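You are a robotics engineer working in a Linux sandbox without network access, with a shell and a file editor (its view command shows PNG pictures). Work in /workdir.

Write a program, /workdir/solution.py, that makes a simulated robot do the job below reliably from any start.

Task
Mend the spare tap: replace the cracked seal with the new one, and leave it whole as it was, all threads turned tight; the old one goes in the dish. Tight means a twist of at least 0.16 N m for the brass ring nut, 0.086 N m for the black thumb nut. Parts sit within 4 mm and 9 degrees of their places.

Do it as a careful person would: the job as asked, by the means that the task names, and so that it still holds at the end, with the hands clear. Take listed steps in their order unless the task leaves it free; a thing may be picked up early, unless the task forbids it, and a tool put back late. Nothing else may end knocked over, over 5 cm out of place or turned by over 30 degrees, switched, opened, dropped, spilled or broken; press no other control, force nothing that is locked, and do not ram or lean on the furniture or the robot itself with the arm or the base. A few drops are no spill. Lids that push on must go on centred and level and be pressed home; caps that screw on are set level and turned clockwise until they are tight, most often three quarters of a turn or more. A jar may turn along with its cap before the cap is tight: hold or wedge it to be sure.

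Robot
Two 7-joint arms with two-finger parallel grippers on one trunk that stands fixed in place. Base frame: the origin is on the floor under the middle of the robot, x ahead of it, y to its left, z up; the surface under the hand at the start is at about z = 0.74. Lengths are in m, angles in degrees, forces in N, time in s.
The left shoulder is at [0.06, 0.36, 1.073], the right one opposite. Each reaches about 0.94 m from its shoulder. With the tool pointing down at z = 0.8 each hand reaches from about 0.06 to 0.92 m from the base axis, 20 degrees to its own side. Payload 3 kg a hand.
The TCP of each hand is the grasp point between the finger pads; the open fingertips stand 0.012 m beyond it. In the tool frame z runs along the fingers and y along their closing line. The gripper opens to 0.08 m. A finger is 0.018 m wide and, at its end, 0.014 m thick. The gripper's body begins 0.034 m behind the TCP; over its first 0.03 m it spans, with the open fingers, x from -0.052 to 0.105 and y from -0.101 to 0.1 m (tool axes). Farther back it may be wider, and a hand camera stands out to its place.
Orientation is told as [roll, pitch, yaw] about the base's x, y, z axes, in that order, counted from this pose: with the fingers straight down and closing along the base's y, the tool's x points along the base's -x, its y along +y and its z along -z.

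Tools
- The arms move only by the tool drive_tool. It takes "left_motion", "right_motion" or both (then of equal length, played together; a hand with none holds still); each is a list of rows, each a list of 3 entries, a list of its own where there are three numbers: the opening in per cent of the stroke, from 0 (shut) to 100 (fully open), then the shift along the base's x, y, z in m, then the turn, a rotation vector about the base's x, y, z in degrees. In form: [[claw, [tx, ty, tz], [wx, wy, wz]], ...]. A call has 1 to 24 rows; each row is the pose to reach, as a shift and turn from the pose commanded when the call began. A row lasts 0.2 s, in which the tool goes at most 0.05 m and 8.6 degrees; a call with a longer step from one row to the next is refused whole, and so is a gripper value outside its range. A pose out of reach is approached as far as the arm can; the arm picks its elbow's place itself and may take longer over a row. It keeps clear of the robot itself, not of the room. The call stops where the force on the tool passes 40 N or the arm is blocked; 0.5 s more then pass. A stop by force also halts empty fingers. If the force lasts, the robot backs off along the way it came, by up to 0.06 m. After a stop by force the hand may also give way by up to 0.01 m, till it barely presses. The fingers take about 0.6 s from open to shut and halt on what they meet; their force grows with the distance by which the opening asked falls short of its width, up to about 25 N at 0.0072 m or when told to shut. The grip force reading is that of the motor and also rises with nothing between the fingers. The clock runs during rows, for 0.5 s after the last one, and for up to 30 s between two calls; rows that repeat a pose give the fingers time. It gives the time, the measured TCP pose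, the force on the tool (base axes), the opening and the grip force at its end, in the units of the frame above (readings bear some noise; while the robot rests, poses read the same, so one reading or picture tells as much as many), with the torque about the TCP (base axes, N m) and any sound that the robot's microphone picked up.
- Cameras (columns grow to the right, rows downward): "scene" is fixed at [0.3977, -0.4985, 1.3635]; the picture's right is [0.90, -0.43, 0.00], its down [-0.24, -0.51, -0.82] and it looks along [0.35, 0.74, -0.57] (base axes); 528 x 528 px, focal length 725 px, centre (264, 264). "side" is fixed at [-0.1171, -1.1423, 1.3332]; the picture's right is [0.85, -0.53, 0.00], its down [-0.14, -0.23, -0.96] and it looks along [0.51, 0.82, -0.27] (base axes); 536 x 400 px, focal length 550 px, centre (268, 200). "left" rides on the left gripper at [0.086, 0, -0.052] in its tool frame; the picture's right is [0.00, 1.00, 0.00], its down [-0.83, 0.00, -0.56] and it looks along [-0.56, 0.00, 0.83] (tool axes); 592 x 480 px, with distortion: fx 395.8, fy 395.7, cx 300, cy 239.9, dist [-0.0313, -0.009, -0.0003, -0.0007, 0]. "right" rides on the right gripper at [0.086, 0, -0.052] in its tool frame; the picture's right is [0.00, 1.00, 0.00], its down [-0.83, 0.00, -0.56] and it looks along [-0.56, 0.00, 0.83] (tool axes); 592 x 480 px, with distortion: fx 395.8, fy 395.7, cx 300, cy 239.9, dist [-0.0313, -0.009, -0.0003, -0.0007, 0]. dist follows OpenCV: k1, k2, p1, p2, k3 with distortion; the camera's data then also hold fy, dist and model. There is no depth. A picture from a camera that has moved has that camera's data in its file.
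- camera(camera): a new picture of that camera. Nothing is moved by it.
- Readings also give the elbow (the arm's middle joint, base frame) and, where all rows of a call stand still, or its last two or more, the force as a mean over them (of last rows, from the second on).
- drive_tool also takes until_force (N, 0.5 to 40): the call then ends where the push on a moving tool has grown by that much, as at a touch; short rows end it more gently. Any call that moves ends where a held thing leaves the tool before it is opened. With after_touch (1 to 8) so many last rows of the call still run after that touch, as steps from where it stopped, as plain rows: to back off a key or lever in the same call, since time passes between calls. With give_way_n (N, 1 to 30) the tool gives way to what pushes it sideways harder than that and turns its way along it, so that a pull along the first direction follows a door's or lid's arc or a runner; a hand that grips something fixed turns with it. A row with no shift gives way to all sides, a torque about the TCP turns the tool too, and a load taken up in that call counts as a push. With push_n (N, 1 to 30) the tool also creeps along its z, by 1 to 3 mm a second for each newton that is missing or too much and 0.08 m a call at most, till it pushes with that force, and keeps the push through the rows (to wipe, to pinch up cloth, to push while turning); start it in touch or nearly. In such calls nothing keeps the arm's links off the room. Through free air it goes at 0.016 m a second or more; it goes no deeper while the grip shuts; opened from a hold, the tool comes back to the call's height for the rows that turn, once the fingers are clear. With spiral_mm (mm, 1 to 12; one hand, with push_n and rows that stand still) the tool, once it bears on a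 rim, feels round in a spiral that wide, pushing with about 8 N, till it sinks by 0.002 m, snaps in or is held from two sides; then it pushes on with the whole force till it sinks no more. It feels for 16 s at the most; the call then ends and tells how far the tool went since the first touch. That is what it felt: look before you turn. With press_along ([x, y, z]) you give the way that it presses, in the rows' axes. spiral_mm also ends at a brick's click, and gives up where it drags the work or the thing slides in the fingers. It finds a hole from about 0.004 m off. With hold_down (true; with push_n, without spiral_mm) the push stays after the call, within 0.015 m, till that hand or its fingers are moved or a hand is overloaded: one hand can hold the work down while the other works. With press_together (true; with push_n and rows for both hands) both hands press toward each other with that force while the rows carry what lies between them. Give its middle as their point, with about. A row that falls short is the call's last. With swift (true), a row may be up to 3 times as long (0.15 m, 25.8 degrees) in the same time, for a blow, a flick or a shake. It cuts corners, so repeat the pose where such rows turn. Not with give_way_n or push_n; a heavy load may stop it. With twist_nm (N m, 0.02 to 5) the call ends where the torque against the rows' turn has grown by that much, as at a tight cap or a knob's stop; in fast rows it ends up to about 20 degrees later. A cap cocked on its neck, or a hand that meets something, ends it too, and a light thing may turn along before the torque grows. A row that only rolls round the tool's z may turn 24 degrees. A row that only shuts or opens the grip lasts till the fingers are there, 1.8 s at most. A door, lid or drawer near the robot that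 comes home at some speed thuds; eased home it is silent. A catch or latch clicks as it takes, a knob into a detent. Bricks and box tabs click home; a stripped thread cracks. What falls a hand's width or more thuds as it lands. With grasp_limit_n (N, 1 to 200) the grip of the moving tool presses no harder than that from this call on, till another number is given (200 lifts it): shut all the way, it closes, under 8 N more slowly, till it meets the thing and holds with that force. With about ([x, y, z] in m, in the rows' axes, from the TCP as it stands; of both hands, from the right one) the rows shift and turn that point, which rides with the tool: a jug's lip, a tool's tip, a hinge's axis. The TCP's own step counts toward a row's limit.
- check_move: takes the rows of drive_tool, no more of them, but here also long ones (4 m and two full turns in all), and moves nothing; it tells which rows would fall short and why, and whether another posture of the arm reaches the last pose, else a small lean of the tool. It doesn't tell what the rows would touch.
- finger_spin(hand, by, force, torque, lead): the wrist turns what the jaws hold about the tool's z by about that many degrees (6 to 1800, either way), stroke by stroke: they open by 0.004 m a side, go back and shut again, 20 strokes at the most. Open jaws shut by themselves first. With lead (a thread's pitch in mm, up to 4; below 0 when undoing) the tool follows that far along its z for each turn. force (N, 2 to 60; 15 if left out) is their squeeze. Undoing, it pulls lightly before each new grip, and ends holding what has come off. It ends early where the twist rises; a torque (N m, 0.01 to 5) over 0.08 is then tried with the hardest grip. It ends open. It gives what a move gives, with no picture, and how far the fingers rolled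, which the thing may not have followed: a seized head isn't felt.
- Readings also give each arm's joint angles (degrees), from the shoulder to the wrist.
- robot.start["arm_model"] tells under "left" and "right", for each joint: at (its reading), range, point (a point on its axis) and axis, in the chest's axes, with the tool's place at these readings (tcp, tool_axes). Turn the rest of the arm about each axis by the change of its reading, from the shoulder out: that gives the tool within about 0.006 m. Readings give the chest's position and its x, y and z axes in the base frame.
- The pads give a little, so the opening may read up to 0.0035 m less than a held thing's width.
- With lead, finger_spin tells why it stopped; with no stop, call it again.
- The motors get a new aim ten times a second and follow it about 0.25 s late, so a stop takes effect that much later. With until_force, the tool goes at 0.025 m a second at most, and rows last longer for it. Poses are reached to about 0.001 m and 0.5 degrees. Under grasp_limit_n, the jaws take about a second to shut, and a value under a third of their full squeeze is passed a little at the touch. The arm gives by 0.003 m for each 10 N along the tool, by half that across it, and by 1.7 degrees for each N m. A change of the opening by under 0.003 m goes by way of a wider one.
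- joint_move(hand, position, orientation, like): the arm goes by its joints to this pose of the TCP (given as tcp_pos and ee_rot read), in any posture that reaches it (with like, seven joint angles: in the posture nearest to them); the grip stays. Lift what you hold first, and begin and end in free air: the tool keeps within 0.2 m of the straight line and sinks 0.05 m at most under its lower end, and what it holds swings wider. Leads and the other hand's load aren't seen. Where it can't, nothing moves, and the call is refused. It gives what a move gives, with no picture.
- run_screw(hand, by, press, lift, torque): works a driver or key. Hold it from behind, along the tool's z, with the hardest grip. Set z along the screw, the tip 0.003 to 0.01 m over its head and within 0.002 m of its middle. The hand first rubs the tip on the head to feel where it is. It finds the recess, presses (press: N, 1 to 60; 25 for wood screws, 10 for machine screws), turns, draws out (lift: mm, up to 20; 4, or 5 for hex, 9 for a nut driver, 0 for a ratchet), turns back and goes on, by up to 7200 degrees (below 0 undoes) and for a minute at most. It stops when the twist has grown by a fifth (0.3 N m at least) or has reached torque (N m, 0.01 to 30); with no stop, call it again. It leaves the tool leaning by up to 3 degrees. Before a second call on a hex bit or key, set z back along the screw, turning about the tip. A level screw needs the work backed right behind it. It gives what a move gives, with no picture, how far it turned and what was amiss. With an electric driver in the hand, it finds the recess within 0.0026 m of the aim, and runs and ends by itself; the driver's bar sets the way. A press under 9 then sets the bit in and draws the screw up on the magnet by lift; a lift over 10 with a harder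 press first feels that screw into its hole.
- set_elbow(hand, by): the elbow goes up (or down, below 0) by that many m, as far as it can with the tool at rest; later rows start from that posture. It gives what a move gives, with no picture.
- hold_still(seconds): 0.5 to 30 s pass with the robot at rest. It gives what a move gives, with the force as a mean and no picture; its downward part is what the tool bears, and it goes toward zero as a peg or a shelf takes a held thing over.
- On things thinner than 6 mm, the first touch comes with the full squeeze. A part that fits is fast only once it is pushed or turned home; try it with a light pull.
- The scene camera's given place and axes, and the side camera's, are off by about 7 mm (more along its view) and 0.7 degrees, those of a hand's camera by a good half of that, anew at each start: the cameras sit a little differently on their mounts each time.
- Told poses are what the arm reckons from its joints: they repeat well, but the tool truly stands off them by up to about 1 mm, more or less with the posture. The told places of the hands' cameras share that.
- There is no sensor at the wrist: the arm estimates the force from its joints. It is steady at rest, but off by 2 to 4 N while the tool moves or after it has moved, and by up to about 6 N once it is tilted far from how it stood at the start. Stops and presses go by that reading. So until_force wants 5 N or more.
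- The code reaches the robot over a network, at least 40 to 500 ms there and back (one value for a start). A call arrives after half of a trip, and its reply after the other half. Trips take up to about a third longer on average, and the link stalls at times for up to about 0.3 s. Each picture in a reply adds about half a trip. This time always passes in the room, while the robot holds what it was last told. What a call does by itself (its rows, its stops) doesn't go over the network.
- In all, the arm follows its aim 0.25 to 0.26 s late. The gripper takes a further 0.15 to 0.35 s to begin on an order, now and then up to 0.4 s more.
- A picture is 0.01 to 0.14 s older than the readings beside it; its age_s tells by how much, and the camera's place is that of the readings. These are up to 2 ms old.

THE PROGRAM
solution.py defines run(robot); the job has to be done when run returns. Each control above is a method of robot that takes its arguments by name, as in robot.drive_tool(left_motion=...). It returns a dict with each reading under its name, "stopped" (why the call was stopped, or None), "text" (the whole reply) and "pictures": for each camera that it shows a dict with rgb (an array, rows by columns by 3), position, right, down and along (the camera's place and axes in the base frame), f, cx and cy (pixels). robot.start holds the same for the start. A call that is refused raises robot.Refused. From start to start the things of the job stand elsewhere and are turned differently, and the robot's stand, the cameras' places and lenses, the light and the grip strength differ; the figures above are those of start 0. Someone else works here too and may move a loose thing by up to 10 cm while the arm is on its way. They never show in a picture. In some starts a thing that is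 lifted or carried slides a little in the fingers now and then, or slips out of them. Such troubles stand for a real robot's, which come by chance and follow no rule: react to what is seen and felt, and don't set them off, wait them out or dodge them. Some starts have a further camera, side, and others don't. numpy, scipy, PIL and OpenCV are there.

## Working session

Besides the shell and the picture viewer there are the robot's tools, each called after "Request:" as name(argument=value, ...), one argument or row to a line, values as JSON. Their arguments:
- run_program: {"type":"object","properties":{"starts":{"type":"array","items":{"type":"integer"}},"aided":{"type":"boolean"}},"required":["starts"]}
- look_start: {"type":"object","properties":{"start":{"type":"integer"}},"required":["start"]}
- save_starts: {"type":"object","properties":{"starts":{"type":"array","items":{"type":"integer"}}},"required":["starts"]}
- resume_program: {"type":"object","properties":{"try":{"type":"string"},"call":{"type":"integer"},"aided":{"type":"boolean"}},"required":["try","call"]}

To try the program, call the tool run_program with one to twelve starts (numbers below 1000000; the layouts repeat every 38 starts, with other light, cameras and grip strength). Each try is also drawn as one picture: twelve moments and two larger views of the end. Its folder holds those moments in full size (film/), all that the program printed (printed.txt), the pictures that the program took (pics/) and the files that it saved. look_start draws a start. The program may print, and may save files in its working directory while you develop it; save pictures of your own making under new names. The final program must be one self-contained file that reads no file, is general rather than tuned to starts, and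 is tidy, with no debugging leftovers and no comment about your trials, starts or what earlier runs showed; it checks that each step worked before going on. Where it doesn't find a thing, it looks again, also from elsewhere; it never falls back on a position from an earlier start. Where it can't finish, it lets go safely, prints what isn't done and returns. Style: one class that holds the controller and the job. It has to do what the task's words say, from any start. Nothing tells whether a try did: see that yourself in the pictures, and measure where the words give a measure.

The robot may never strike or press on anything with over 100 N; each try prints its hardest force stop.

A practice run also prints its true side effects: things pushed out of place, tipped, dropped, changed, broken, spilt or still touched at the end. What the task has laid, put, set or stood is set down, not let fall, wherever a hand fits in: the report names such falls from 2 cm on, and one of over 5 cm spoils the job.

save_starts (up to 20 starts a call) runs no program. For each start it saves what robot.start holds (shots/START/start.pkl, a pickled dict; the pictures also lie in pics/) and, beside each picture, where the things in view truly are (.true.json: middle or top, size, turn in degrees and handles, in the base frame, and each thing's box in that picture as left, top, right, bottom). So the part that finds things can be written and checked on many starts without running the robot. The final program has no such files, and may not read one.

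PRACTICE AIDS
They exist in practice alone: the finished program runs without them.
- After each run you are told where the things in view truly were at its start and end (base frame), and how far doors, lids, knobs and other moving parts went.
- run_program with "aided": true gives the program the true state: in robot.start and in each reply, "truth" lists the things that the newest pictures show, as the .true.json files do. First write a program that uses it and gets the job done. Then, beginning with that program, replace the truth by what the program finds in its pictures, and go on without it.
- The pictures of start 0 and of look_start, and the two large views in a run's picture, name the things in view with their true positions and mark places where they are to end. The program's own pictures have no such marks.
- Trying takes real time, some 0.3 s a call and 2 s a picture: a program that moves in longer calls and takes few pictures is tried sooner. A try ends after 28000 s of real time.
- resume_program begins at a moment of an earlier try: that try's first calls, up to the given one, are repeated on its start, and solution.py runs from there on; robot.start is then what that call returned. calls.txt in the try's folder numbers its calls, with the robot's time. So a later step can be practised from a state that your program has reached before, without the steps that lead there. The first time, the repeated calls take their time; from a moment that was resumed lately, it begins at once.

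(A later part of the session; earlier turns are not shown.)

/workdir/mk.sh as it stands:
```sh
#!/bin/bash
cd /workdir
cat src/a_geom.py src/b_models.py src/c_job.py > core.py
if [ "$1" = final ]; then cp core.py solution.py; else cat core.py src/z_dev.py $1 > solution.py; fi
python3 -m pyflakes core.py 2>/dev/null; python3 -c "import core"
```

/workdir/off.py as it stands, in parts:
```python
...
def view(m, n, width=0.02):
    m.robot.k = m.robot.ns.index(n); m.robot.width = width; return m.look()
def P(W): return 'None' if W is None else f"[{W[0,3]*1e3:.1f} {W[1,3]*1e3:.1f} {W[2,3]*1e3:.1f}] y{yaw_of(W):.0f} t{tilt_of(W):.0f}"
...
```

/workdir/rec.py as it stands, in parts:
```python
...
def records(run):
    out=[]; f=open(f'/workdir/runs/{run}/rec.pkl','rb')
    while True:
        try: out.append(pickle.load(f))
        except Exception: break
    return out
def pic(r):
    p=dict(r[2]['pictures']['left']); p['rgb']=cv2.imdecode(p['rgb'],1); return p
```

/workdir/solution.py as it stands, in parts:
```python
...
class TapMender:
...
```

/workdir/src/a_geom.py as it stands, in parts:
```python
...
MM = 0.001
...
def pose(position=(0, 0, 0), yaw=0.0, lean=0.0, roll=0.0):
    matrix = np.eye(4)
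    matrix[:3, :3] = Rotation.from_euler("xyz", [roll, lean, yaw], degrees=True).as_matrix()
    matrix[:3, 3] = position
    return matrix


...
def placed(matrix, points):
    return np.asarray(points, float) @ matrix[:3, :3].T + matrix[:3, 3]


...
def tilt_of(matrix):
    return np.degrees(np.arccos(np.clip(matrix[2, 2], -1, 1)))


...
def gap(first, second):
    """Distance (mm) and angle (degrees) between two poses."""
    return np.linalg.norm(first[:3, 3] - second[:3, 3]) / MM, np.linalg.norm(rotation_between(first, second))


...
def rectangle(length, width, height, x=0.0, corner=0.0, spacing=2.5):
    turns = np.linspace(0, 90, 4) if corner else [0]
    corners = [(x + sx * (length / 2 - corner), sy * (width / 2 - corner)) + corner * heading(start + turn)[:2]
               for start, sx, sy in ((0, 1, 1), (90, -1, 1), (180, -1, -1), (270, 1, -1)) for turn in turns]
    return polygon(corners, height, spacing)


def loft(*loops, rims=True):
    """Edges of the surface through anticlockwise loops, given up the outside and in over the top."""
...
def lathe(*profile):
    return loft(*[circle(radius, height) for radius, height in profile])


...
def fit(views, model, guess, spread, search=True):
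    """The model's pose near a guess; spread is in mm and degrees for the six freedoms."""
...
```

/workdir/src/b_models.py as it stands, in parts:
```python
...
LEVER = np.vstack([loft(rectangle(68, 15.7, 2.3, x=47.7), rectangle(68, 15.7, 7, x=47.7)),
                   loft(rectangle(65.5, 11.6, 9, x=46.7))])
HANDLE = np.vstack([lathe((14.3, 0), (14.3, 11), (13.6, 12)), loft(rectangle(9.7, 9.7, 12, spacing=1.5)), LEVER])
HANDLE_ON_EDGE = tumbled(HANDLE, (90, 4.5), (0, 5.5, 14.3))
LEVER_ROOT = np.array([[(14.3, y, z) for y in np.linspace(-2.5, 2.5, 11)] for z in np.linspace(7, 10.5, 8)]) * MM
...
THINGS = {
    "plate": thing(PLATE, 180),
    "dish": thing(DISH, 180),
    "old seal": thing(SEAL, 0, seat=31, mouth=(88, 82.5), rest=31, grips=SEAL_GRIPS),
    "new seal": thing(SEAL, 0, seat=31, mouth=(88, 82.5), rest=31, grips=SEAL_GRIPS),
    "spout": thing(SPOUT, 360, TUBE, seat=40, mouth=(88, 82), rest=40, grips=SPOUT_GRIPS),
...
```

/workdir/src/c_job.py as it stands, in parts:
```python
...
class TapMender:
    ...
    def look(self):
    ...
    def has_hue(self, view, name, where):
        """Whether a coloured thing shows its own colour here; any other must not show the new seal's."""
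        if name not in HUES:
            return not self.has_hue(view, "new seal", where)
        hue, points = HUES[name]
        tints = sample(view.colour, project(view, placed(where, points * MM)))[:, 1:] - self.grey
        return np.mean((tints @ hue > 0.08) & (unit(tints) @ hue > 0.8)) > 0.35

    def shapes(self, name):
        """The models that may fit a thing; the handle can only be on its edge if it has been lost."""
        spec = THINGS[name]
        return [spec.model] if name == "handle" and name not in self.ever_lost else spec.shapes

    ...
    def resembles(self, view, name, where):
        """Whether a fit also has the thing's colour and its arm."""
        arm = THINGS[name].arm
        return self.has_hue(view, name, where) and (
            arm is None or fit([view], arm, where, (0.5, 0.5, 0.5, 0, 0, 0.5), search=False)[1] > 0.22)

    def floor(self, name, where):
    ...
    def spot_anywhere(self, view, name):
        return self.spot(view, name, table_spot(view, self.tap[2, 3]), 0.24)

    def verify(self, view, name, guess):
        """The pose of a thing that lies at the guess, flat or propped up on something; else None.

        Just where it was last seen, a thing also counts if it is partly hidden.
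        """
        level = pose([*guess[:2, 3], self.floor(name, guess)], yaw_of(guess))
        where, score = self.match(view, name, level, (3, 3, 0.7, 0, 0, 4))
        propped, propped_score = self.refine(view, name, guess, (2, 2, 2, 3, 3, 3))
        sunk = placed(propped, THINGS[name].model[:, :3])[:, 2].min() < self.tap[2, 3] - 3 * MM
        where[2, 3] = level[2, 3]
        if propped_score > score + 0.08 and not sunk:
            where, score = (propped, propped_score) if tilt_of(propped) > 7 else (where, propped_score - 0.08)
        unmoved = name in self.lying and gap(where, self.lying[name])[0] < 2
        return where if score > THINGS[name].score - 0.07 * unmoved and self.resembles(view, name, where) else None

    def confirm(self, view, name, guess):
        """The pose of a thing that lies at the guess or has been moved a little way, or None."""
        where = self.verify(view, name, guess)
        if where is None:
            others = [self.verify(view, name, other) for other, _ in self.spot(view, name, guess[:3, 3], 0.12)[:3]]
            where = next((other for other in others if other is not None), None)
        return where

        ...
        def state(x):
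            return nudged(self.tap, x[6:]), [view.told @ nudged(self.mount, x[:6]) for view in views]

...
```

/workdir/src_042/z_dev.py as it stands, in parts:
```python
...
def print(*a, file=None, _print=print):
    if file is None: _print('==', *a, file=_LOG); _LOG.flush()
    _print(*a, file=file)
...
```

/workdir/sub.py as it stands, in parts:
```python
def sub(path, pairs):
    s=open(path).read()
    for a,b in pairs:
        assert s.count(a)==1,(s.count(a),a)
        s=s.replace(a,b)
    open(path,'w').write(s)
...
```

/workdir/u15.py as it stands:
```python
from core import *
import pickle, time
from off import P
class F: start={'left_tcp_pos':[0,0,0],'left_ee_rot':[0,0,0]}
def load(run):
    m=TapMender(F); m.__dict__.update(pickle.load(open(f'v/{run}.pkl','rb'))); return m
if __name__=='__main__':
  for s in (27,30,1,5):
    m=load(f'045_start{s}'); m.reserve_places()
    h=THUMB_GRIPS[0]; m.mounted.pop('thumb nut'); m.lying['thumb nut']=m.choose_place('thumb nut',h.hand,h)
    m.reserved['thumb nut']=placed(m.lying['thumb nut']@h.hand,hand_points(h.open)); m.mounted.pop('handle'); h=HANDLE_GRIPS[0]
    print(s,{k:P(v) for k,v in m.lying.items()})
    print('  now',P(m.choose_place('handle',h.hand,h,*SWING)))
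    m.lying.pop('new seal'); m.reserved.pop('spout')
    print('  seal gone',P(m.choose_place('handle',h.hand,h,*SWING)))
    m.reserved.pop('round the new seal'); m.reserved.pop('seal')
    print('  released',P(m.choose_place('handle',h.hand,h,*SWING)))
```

```bash
cd /workdir && cat > e1.py <<'E'
from sub import *
sub('src/b_models.py','''HANDLE = np.vstack([lathe((14.3, 0), (14.3, 11), (13.6, 12)), loft(rectangle(9.7, 9.7, 12, spacing=1.5)), LEVER])
''','''HUB = np.vstack([lathe((14.3, 0), (14.3, 11), (13.6, 12)), loft(rectangle(9.7, 9.7, 12, spacing=1.5))])
HANDLE = np.vstack([HUB, LEVER])
''')
sub('src/c_job.py','''        """Whether a fit also has the thing's colour and its arm."""
        arm = THINGS[name].arm
        return self.has_hue(view, name, where) and (
            arm is None or fit([view], arm, where, (0.5, 0.5, 0.5, 0, 0, 0.5), search=False)[1] > 0.22)
''','''        """Whether a fit also has the thing's colour and its arm; the handle must show its hub too."""
        def share(model):
            return fit([view], model, where, (0.5, 0.5, 0.5, 0, 0, 0.5), search=False)[1]

        if name == "handle" and max(share(shape[:len(HUB)]) for shape in self.shapes(name)) < 0.27:
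            return False
        return self.has_hue(view, name, where) and (THINGS[name].arm is None or share(THINGS[name].arm) > 0.22)
''')
E
cat sub.py; python3 e1.py; ./mk.sh final; cat > u24.py <<'E'
import sys
from u15 import *
from rec import *
import off
def test(m,v,t,tag):
    m.ever_lost.add('handle'); m.mounted={}
    f=m.spot_anywhere(v,'handle'); o=[]
    for w,s in f[:4]:
        ok=np.linalg.norm((placed(w,[0.03,0,0])-t)[:2])<0.025
        c=m.verify(v,'handle',w)
        o.append(('T' if ok else 'FALSE')+f' {s:.2f} '+('ok' if c is not None else '-')+('' if ok else ' '+P(w)))
    print(tag,o,flush=True)
if sys.argv[1]=='a':
    m=load('042_start322'); R=records('046_start322')
    m.lying.pop('new seal'); m.lying['thumb nut']=pose((0.745,0.276,0.74))
    class Rb:
        def camera(s,**k): r={**R[s.n-1][2],**R[s.n][2]}; r['pictures']={'left':pic(R[s.n])}; return r
    m.robot=Rb()
    T=lambda x,y,yaw: np.array([x,y,740])*MM
    tr={99:T(653,266,-162),101:T(653,266,-162),116:T(652,263,-165),118:T(652,263,-165),133:T(654,263,-165),135:T(654,263,-165),137:T(654,263,-165),139:T(654,263,-165)}
    tr.update({n:T(649,262,-165) for n in (154,156,163,165,167,171,173,175,177,179)}); tr.update({n:T(663,286,138) for n in (187,189,191)}); tr[204]=tr[207]=T(618,233,129); tr[219]=tr[221]=T(610,223,130)
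    for n,t in tr.items():
        m.robot.n=n; test(m,m.look(),t,f'046:{n}')
else:
    m=off.state('042_start322'); m.lying['thumb nut']=pose((0.745,0.276,0.74))
    for n in [n for n in m.robot.ns if 70<n<135]:
        test(m,off.view(m,n,0.05),placed(pose((0.793,0.2116,0.7555),-132),[0.03,0,0]),f'322:{n}')
E
python3 u24.py a > v/h0.txt & python3 u24.py b > v/h1.txt; wait; cat v/h0.txt v/h1.txt
```

```text
def sub(path, pairs):
    s=open(path).read()
    for a,b in pairs:
        assert s.count(a)==1,(s.count(a),a)
        s=s.replace(a,b)
    open(path,'w').write(s)
def between(path,a,b,new):
    s=open(path).read(); assert s.count(a)==1,(s.count(a),a); i=s.index(a); j=s.index(b,i+1); open(path,'w').write(s[:i]+new+s[j:])
046:99 ['FALSE 0.32 - [845.6 224.0 755.6] y88 t0', 'FALSE 0.29 ok [753.5 329.7 739.9] y78 t0', 'FALSE 0.28 - [874.5 296.9 740.5] y-92 t0']
046:101 ['T 0.39 ok', 'FALSE 0.25 - [751.2 326.5 740.6] y-12 t0']
046:116 ['FALSE 0.36 - [843.4 217.2 756.1] y87 t0', 'FALSE 0.29 ok [874.4 305.5 740.6] y-92 t0', 'FALSE 0.29 ok [752.4 328.2 740.2] y77 t0', 'FALSE 0.28 - [874.1 295.8 740.5] y-92 t0']
046:118 ['FALSE 0.30 - [752.6 327.4 740.3] y-13 t0', 'FALSE 0.29 - [850.1 305.4 740.2] y-193 t0', 'FALSE 0.27 - [704.4 283.9 740.1] y-158 t0']
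046:133 ['FALSE 0.33 - [844.7 222.9 756.2] y88 t0', 'FALSE 0.29 ok [874.5 304.0 740.6] y-92 t0', 'FALSE 0.29 ok [753.3 330.2 739.9] y78 t0', 'FALSE 0.26 ok [751.7 324.7 740.2] y78 t0']
046:135 ['FALSE 0.26 - [755.1 229.1 740.8] y-1 t0', 'FALSE 0.26 - [766.0 229.2 740.8] y-1 t0', 'FALSE 0.23 - [825.4 231.7 740.3] y-178 t0']
046:137 ['T 0.33 ok', 'FALSE 0.24 - [750.6 228.9 740.7] y-1 t0', 'FALSE 0.24 - [753.6 233.7 755.2] y-91 t0', 'T 0.23 ok']
046:139 ['FALSE 0.32 - [745.7 243.8 740.2] y-90 t0', 'FALSE 0.31 ok [873.1 291.3 740.4] y88 t0', 'FALSE 0.27 - [752.8 326.2 740.6] y-13 t0']
046:154 ['FALSE 0.33 ok [873.9 305.8 740.6] y-92 t0', 'FALSE 0.32 - [845.2 224.2 755.4] y87 t0', 'FALSE 0.28 ok [751.9 328.1 740.4] y78 t0']
046:156 ['FALSE 0.28 - [759.9 229.2 741.0] y-1 t0', 'FALSE 0.27 - [834.9 228.5 740.7] y-180 t0', 'FALSE 0.27 - [827.1 233.6 739.6] y-176 t0', 'FALSE 0.25 - [753.4 231.7 755.6] y-90 t0']
046:163 []
046:165 ['FALSE 0.26 - [754.8 229.5 740.9] y-1 t0', 'FALSE 0.26 - [827.3 229.7 741.0] y-179 t0', 'FALSE 0.25 - [769.8 229.3 740.9] y-1 t0', 'FALSE 0.25 ok [820.6 229.3 740.9] y-179 t0']
046:167 ['FALSE 0.32 ok [854.4 239.8 740.4] y-86 t0', 'FALSE 0.32 ok [839.4 223.6 755.9] y-86 t0', 'FALSE 0.28 ok [840.0 162.8 755.3] y87 t0']
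046:171 ['FALSE 0.37 - [845.6 180.9 755.7] y84 t0', 'FALSE 0.30 - [827.3 317.1 740.0] y75 t0', 'FALSE 0.29 ok [845.6 386.9 740.5] y-101 t0', 'FALSE 0.25 - [854.5 232.4 740.5] y-176 t0']
046:173 ['FALSE 0.26 - [895.3 5.0 739.9] y-44 t0', 'FALSE 0.22 - [890.0 18.4 740.1] y-42 t0', 'FALSE 0.22 - [848.2 105.7 755.7] y88 t0']
046:175 ['T 0.39 ok', 'FALSE 0.27 - [750.3 230.9 740.0] y0 t0', 'FALSE 0.25 - [844.8 385.6 740.4] y-101 t0']
046:177 ['FALSE 0.37 - [848.8 177.5 755.3] y88 t0', 'FALSE 0.35 ok [745.2 245.1 740.2] y-90 t0', 'FALSE 0.33 ok [745.3 226.7 740.1] y-90 t0', 'T 0.27 ok']
046:179 ['T 0.46 ok', 'FALSE 0.34 ok [750.5 327.9 739.9] y-13 t0', 'FALSE 0.25 ok [700.7 281.7 740.0] y-158 t0']
046:187 ['T 0.54 ok', 'FALSE 0.36 ok [853.8 137.3 755.8] y-92 t0', 'FALSE 0.34 ok [851.3 138.5 756.3] y-90 t0', 'FALSE 0.33 ok [841.9 390.0 739.5] y-99 t0']
046:189 ['T 0.57 ok', 'FALSE 0.37 ok [623.4 241.2 740.1] y48 t0', 'FALSE 0.34 - [729.6 126.6 755.5] y86 t0', 'FALSE 0.33 ok [752.9 330.1 740.1] y78 t0']
046:191 ['T 0.50 ok', 'FALSE 0.30 ok [752.6 322.8 740.9] y78 t0']
046:204 ['T 0.51 ok', 'T 0.30 ok', 'T 0.29 -', 'FALSE 0.29 - [747.0 243.9 740.6] y-90 t0']
046:207 ['T 0.56 ok', 'FALSE 0.29 - [742.9 242.9 739.7] y-87 t0', 'T 0.28 -']
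046:219 ['T 0.52 ok', 'FALSE 0.37 - [728.9 148.9 755.8] y90 t0', 'FALSE 0.35 - [746.3 225.0 740.4] y-90 t0', 'FALSE 0.33 ok [654.0 261.8 740.3] y-139 t0']
046:221 ['T 0.47 ok', 'T 0.34 ok', 'T 0.28 -']
322:76 ['T 0.40 ok', 'T 0.37 ok']
322:78 ['T 0.49 ok', 'FALSE 0.31 ok [843.0 398.7 739.8] y-99 t0', 'FALSE 0.31 ok [842.0 392.9 739.6] y-99 t0', 'T 0.30 ok']
322:80 ['FALSE 0.26 - [801.9 -156.1 740.0] y-40 t0', 'FALSE 0.25 - [790.5 53.0 740.2] y61 t0', 'FALSE 0.25 - [845.9 137.2 740.0] y-114 t0', 'FALSE 0.25 - [832.0 134.7 756.0] y-115 t0']
322:83 ['T 0.43 ok', 'T 0.34 ok', 'FALSE 0.33 ok [849.0 155.3 755.9] y85 t0', 'FALSE 0.29 - [860.4 231.8 740.3] y-180 t0']
322:85 []
322:87 ['FALSE 0.30 ok [788.9 -80.4 740.2] y-88 t0', 'FALSE 0.26 - [773.0 -176.5 739.9] y88 t0', 'FALSE 0.23 - [723.1 8.3 739.7] y55 t0']
322:90 ['FALSE 0.39 - [845.5 182.2 755.7] y84 t0', 'FALSE 0.30 ok [845.7 387.1 740.5] y-102 t0', 'FALSE 0.29 - [831.2 320.7 740.5] y77 t0', 'FALSE 0.24 - [839.5 392.0 740.0] y-100 t0']
322:92 ['T 0.50 ok', 'FALSE 0.34 ok [751.9 338.9 740.4] y77 t0', 'FALSE 0.34 ok [768.1 409.8 740.2] y-102 t0', 'FALSE 0.23 - [831.5 320.5 739.8] y73 t0']
322:94 ['T 0.41 ok', 'FALSE 0.25 - [790.4 120.3 739.7] y-104 t0']
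322:97 ['FALSE 0.31 ok [854.5 240.2 740.4] y-86 t0']
322:99 []
322:101 ['T 0.26 ok']
322:103 ['FALSE 0.23 - [828.1 317.5 740.4] y76 t0']
322:106 ['FALSE 0.24 - [826.4 315.1 740.3] y75 t0']
322:108 ['T 0.40 ok', 'T 0.35 ok', 'FALSE 0.26 - [839.4 300.9 740.0] y-194 t0']
322:112 ['T 0.41 ok']
322:114 ['T 0.32 -', 'FALSE 0.31 ok [843.3 399.3 739.7] y-99 t0', 'T 0.31 ok', 'FALSE 0.31 ok [832.8 318.4 740.4] y77 t0']
322:117 ['FALSE 0.26 - [843.7 132.0 740.5] y-116 t0', 'FALSE 0.25 - [830.8 134.6 755.7] y-115 t0', 'FALSE 0.25 - [822.4 134.6 755.4] y-119 t0', 'FALSE 0.24 ok [790.1 52.1 740.1] y61 t0']
322:119 ['T 0.45 ok', 'T 0.36 ok', 'FALSE 0.26 ok [750.1 231.7 739.9] y-1 t0', 'FALSE 0.26 - [858.4 234.0 740.5] y-175 t0']
322:121 []
322:124 ['FALSE 0.25 - [781.9 128.3 755.6] y-108 t0', 'FALSE 0.24 - [725.2 5.4 740.1] y53 t0']
322:126 ['FALSE 0.38 ok [845.7 182.0 755.7] y84 t0', 'FALSE 0.28 - [845.4 386.9 740.7] y-102 t0']
322:128 ['T 0.50 ok', 'FALSE 0.33 ok [752.0 336.9 740.3] y77 t0', 'FALSE 0.32 ok [767.7 406.9 740.1] y-102 t0', 'FALSE 0.29 - [828.9 321.7 740.0] y78 t0']
322:131 ['T 0.39 ok', 'T 0.39 ok']
322:133 ['T 0.49 ok', 'T 0.38 -', 'FALSE 0.34 ok [855.3 239.8 740.7] y-86 t0', 'FALSE 0.31 - [828.6 318.5 740.1] y75 t0']Traceback (most recent call last):
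  File "/workdir/e1.py", line 2, in <module>
    sub('src/b_models.py','''HANDLE = np.vstack([lathe((14.3, 0), (14.3, 11), (13.6, 12)), loft(rectangle(9.7, 9.7, 12, spacing=1.5)), LEVER])
    ~~~^^^^^^^^^^^^^^^^^^^^^^^^^^^^^^^^^^^^^^^^^^^^^^^^^^^^^^^^^^^^^^^^^^^^^^^^^^^^^^^^^^^^^^^^^^^^^^^^^^^^^^^^^^^^^^^^^^^^^^^^^^^^^^^^^^^^^^^
    ''','''HUB = np.vstack([lathe((14.3, 0), (14.3, 11), (13.6, 12)), loft(rectangle(9.7, 9.7, 12, spacing=1.5))])
    ^^^^^^^^^^^^^^^^^^^^^^^^^^^^^^^^^^^^^^^^^^^^^^^^^^^^^^^^^^^^^^^^^^^^^^^^^^^^^^^^^^^^^^^^^^^^^^^^^^^^^^^^^^^^^^
    HANDLE = np.vstack([HUB, LEVER])
    ^^^^^^^^^^^^^^^^^^^^^^^^^^^^^^^^
    ''')
    ^^^^
TypeError: sub() takes 2 positional arguments but 3 were given
```

```bash
cd /workdir && cat v/h0.txt v/h1.txt > v/base.txt; sed -i "s/^from sub import \*/from sub import sub as _s\ndef sub(p,a,b): _s(p,[(a,b)])/" e1.py && python3 e1.py && ./mk.sh final && (python3 u24.py a > v/h0.txt & python3 u24.py b > v/h1.txt; wait; cat v/h0.txt v/h1.txt | grep -v "\[\]$"; for f in v/base.txt "v/h0.txt v/h1.txt"; do cat $f | grep -o "FALSE 0... ok" | wc -l; cat $f | grep -c "'T 0... ok"; done)
```

```text
046:101 ['T 0.39 ok']
046:175 ['T 0.39 ok']
046:179 ['T 0.46 ok']
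046:187 ['T 0.54 ok', 'T 0.32 -']
046:189 ['T 0.57 ok']
046:191 ['T 0.50 ok']
046:204 ['T 0.51 ok', 'T 0.30 ok']
046:207 ['T 0.56 ok', 'T 0.28 -']
046:219 ['T 0.52 ok']
046:221 ['T 0.47 ok', 'T 0.34 ok', 'T 0.28 -']
322:76 ['T 0.37 ok']
322:78 ['T 0.49 ok', 'FALSE 0.27 - [839.0 111.1 739.6] y-104 t0']
322:80 ['FALSE 0.26 - [801.9 -156.1 740.0] y-40 t0']
322:83 ['T 0.43 -']
322:87 ['FALSE 0.26 - [773.0 -176.5 739.9] y88 t0']
322:92 ['T 0.50 ok']
322:94 ['T 0.41 ok']
322:108 ['T 0.40 ok', 'T 0.35 ok']
322:112 ['T 0.41 ok']
322:114 ['FALSE 0.27 - [838.9 111.2 739.6] y-103 t0']
322:119 ['T 0.45 -']
322:128 ['T 0.50 ok', 'FALSE 0.29 - [828.9 321.7 740.0] y78 t0']
322:131 ['T 0.39 -', 'T 0.39 ok']
322:133 ['T 0.49 ok', 'T 0.38 -']
41
25
0
19
```

```bash
cd /workdir && cat > e2.py <<'E'
from sub import sub
sub('src/c_job.py',[('''        where[2, 3] = level[2, 3]
        if propped_score > score + 0.08 and not sunk:
            where, score = (propped, propped_score) if tilt_of(propped) > 7 else (where, propped_score - 0.08)
        unmoved = name in self.lying and gap(where, self.lying[name])[0] < 2
        return where if score > THINGS[name].score - 0.07 * unmoved and self.resembles(view, name, where) else None
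''','''        where[2, 3] = level[2, 3]
        fits = [where]
        if propped_score > score + 0.08 and not sunk:
            where, score = (propped, propped_score) if tilt_of(propped) > 7 else (where, propped_score - 0.08)
            fits = [where, propped]
        unmoved = name in self.lying and gap(where, self.lying[name])[0] < 2
        enough = score > THINGS[name].score - 0.07 * unmoved
        return where if enough and any(self.resembles(view, name, shown) for shown in fits) else None
''')])
E
python3 e2.py && ./mk.sh final && cat >> u24.py <<'E'
E
python3 - <<'E'
s=open('/workdir/u24.py').read()
s=s.replace("    print(tag,o,flush=True)","    g=GUESS.get(tag[:3]); c=m.confirm(v,'handle',g) if int(tag[4:])<180 else None\n    print(tag,o,'| confirm',P(c),flush=True)").replace("def test","GUESS={'046':pose((0.682,0.270,0.74),-163),'322':pose((0.793,0.2116,0.7555),-132)}\ndef test")
open('/workdir/u24.py','w').write(s)
E
python3 u24.py a > v/h0.txt & python3 u24.py b > v/h1.txt; wait; cat v/h0.txt v/h1.txt
```

```text
046:99 [] | confirm [679.4 277.3 740.0] y-154 t0
046:101 ['T 0.39 ok'] | confirm [682.6 278.8 740.0] y-154 t0
046:116 [] | confirm [681.6 274.9 740.0] y-157 t0
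046:118 [] | confirm [683.4 275.7 740.0] y-158 t0
046:133 [] | confirm [680.7 273.0 740.0] y-157 t0
046:135 [] | confirm [685.6 274.6 740.0] y-158 t0
046:137 [] | confirm [685.6 274.5 740.0] y-158 t0
046:139 [] | confirm [693.1 278.2 740.0] y-158 t0
046:154 [] | confirm [680.6 273.6 740.0] y-157 t0
046:156 [] | confirm [680.7 273.3 740.0] y-158 t0
046:163 [] | confirm None
046:165 [] | confirm [680.5 273.6 740.0] y-158 t0
046:167 [] | confirm None
046:171 [] | confirm None
046:173 [] | confirm None
046:175 ['T 0.39 ok'] | confirm [681.2 274.4 740.0] y-156 t0
046:177 [] | confirm [680.6 273.8 740.0] y-157 t0
046:179 ['T 0.46 ok'] | confirm [680.6 273.7 740.0] y-157 t0
046:187 ['T 0.54 ok', 'T 0.32 -'] | confirm None
046:189 ['T 0.57 ok'] | confirm None
046:191 ['T 0.50 ok'] | confirm None
046:204 ['T 0.51 ok', 'T 0.30 ok'] | confirm None
046:207 ['T 0.56 ok', 'T 0.28 -'] | confirm None
046:219 ['T 0.52 ok'] | confirm None
046:221 ['T 0.47 ok', 'T 0.34 ok', 'T 0.28 -'] | confirm None
322:76 ['T 0.37 ok'] | confirm [792.9 211.4 755.5] y-131 t0
322:78 ['T 0.49 ok', 'FALSE 0.27 - [839.0 111.1 739.6] y-104 t0'] | confirm [793.0 211.8 755.5] y-132 t0
322:80 ['FALSE 0.26 - [801.9 -156.1 740.0] y-40 t0'] | confirm [793.1 212.4 755.5] y-132 t0
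322:83 ['T 0.43 ok'] | confirm [792.9 212.2 755.5] y-132 t0
322:85 [] | confirm None
322:87 ['FALSE 0.26 - [773.0 -176.5 739.9] y88 t0'] | confirm None
322:90 [] | confirm None
322:92 ['T 0.50 ok'] | confirm [793.0 212.1 755.5] y-132 t0
322:94 ['T 0.41 ok'] | confirm [793.0 211.5 755.5] y-132 t0
322:97 [] | confirm [793.1 211.8 755.5] y-133 t0
322:99 [] | confirm None
322:101 [] | confirm [793.1 211.5 755.5] y-132 t0
322:103 [] | confirm None
322:106 [] | confirm None
322:108 ['T 0.40 ok', 'T 0.35 ok'] | confirm [792.6 211.7 755.5] y-132 t0
322:112 ['T 0.41 ok'] | confirm [797.0 211.2 753.7] y-132 t8
322:114 ['FALSE 0.27 - [838.9 111.2 739.6] y-103 t0'] | confirm [793.0 211.9 755.5] y-132 t0
322:117 [] | confirm [793.0 212.3 755.5] y-132 t0
322:119 ['T 0.45 ok'] | confirm [793.2 211.9 755.5] y-132 t0
322:121 [] | confirm None
322:124 [] | confirm None
322:126 [] | confirm None
322:128 ['T 0.50 ok', 'FALSE 0.29 - [828.9 321.7 740.0] y78 t0'] | confirm [793.1 212.2 755.5] y-132 t0
322:131 ['T 0.39 ok', 'T 0.39 ok'] | confirm [792.8 211.5 755.5] y-131 t0
322:133 ['T 0.49 ok', 'T 0.38 -'] | confirm [793.4 211.5 755.5] y-133 t0
```

```bash
cd /workdir && ./mk.sh final && awk 'length>120{print FILENAME": "FNR}' solution.py; cp solution.py final_047.py; rm -rf src_047; cp -r src src_047; grep -n "open(\|pickle\|truth" solution.py | grep -v "hold.open\|set_opening"; python3 - <<'E'
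import ast,builtins
t=ast.parse(open('/workdir/solution.py').read())
import solution
names={n.id for n in ast.walk(t) if isinstance(n,ast.Name) and isinstance(n.ctx,ast.Load)}
stored={n.id for n in ast.walk(t) if isinstance(n,ast.Name) and isinstance(n.ctx,ast.Store)}|{a.arg for n in ast.walk(t) if isinstance(n,ast.arguments) for a in n.args+n.kwonlyargs+[x for x in (n.vararg,n.kwarg) if x]}|{n.name for n in ast.walk(t) if isinstance(n,(ast.FunctionDef,ast.ExceptHandler))}
print('undefined',names-stored-set(dir(solution))-set(dir(builtins)))
print('unused globals',[k for k in vars(solution) if not k.startswith('_') and k not in names and k!='run'])
attrs={n.attr for n in ast.walk(t) if isinstance(n,ast.Attribute) and isinstance(n.value,ast.Name) and n.value.id=='self' and isinstance(n.ctx,ast.Load)}
class F: start={'left_tcp_pos':[0,0,0],'left_ee_rot':[0,0,0]}
m=solution.TapMender(F); print('missing attrs',[a for a in attrs if not hasattr(m,a)], 'unused',[a for a in dir(m) if not a.startswith('_') and a not in attrs])
E
```

```text
undefined set()
unused globals []
missing attrs [] unused ['run']
```

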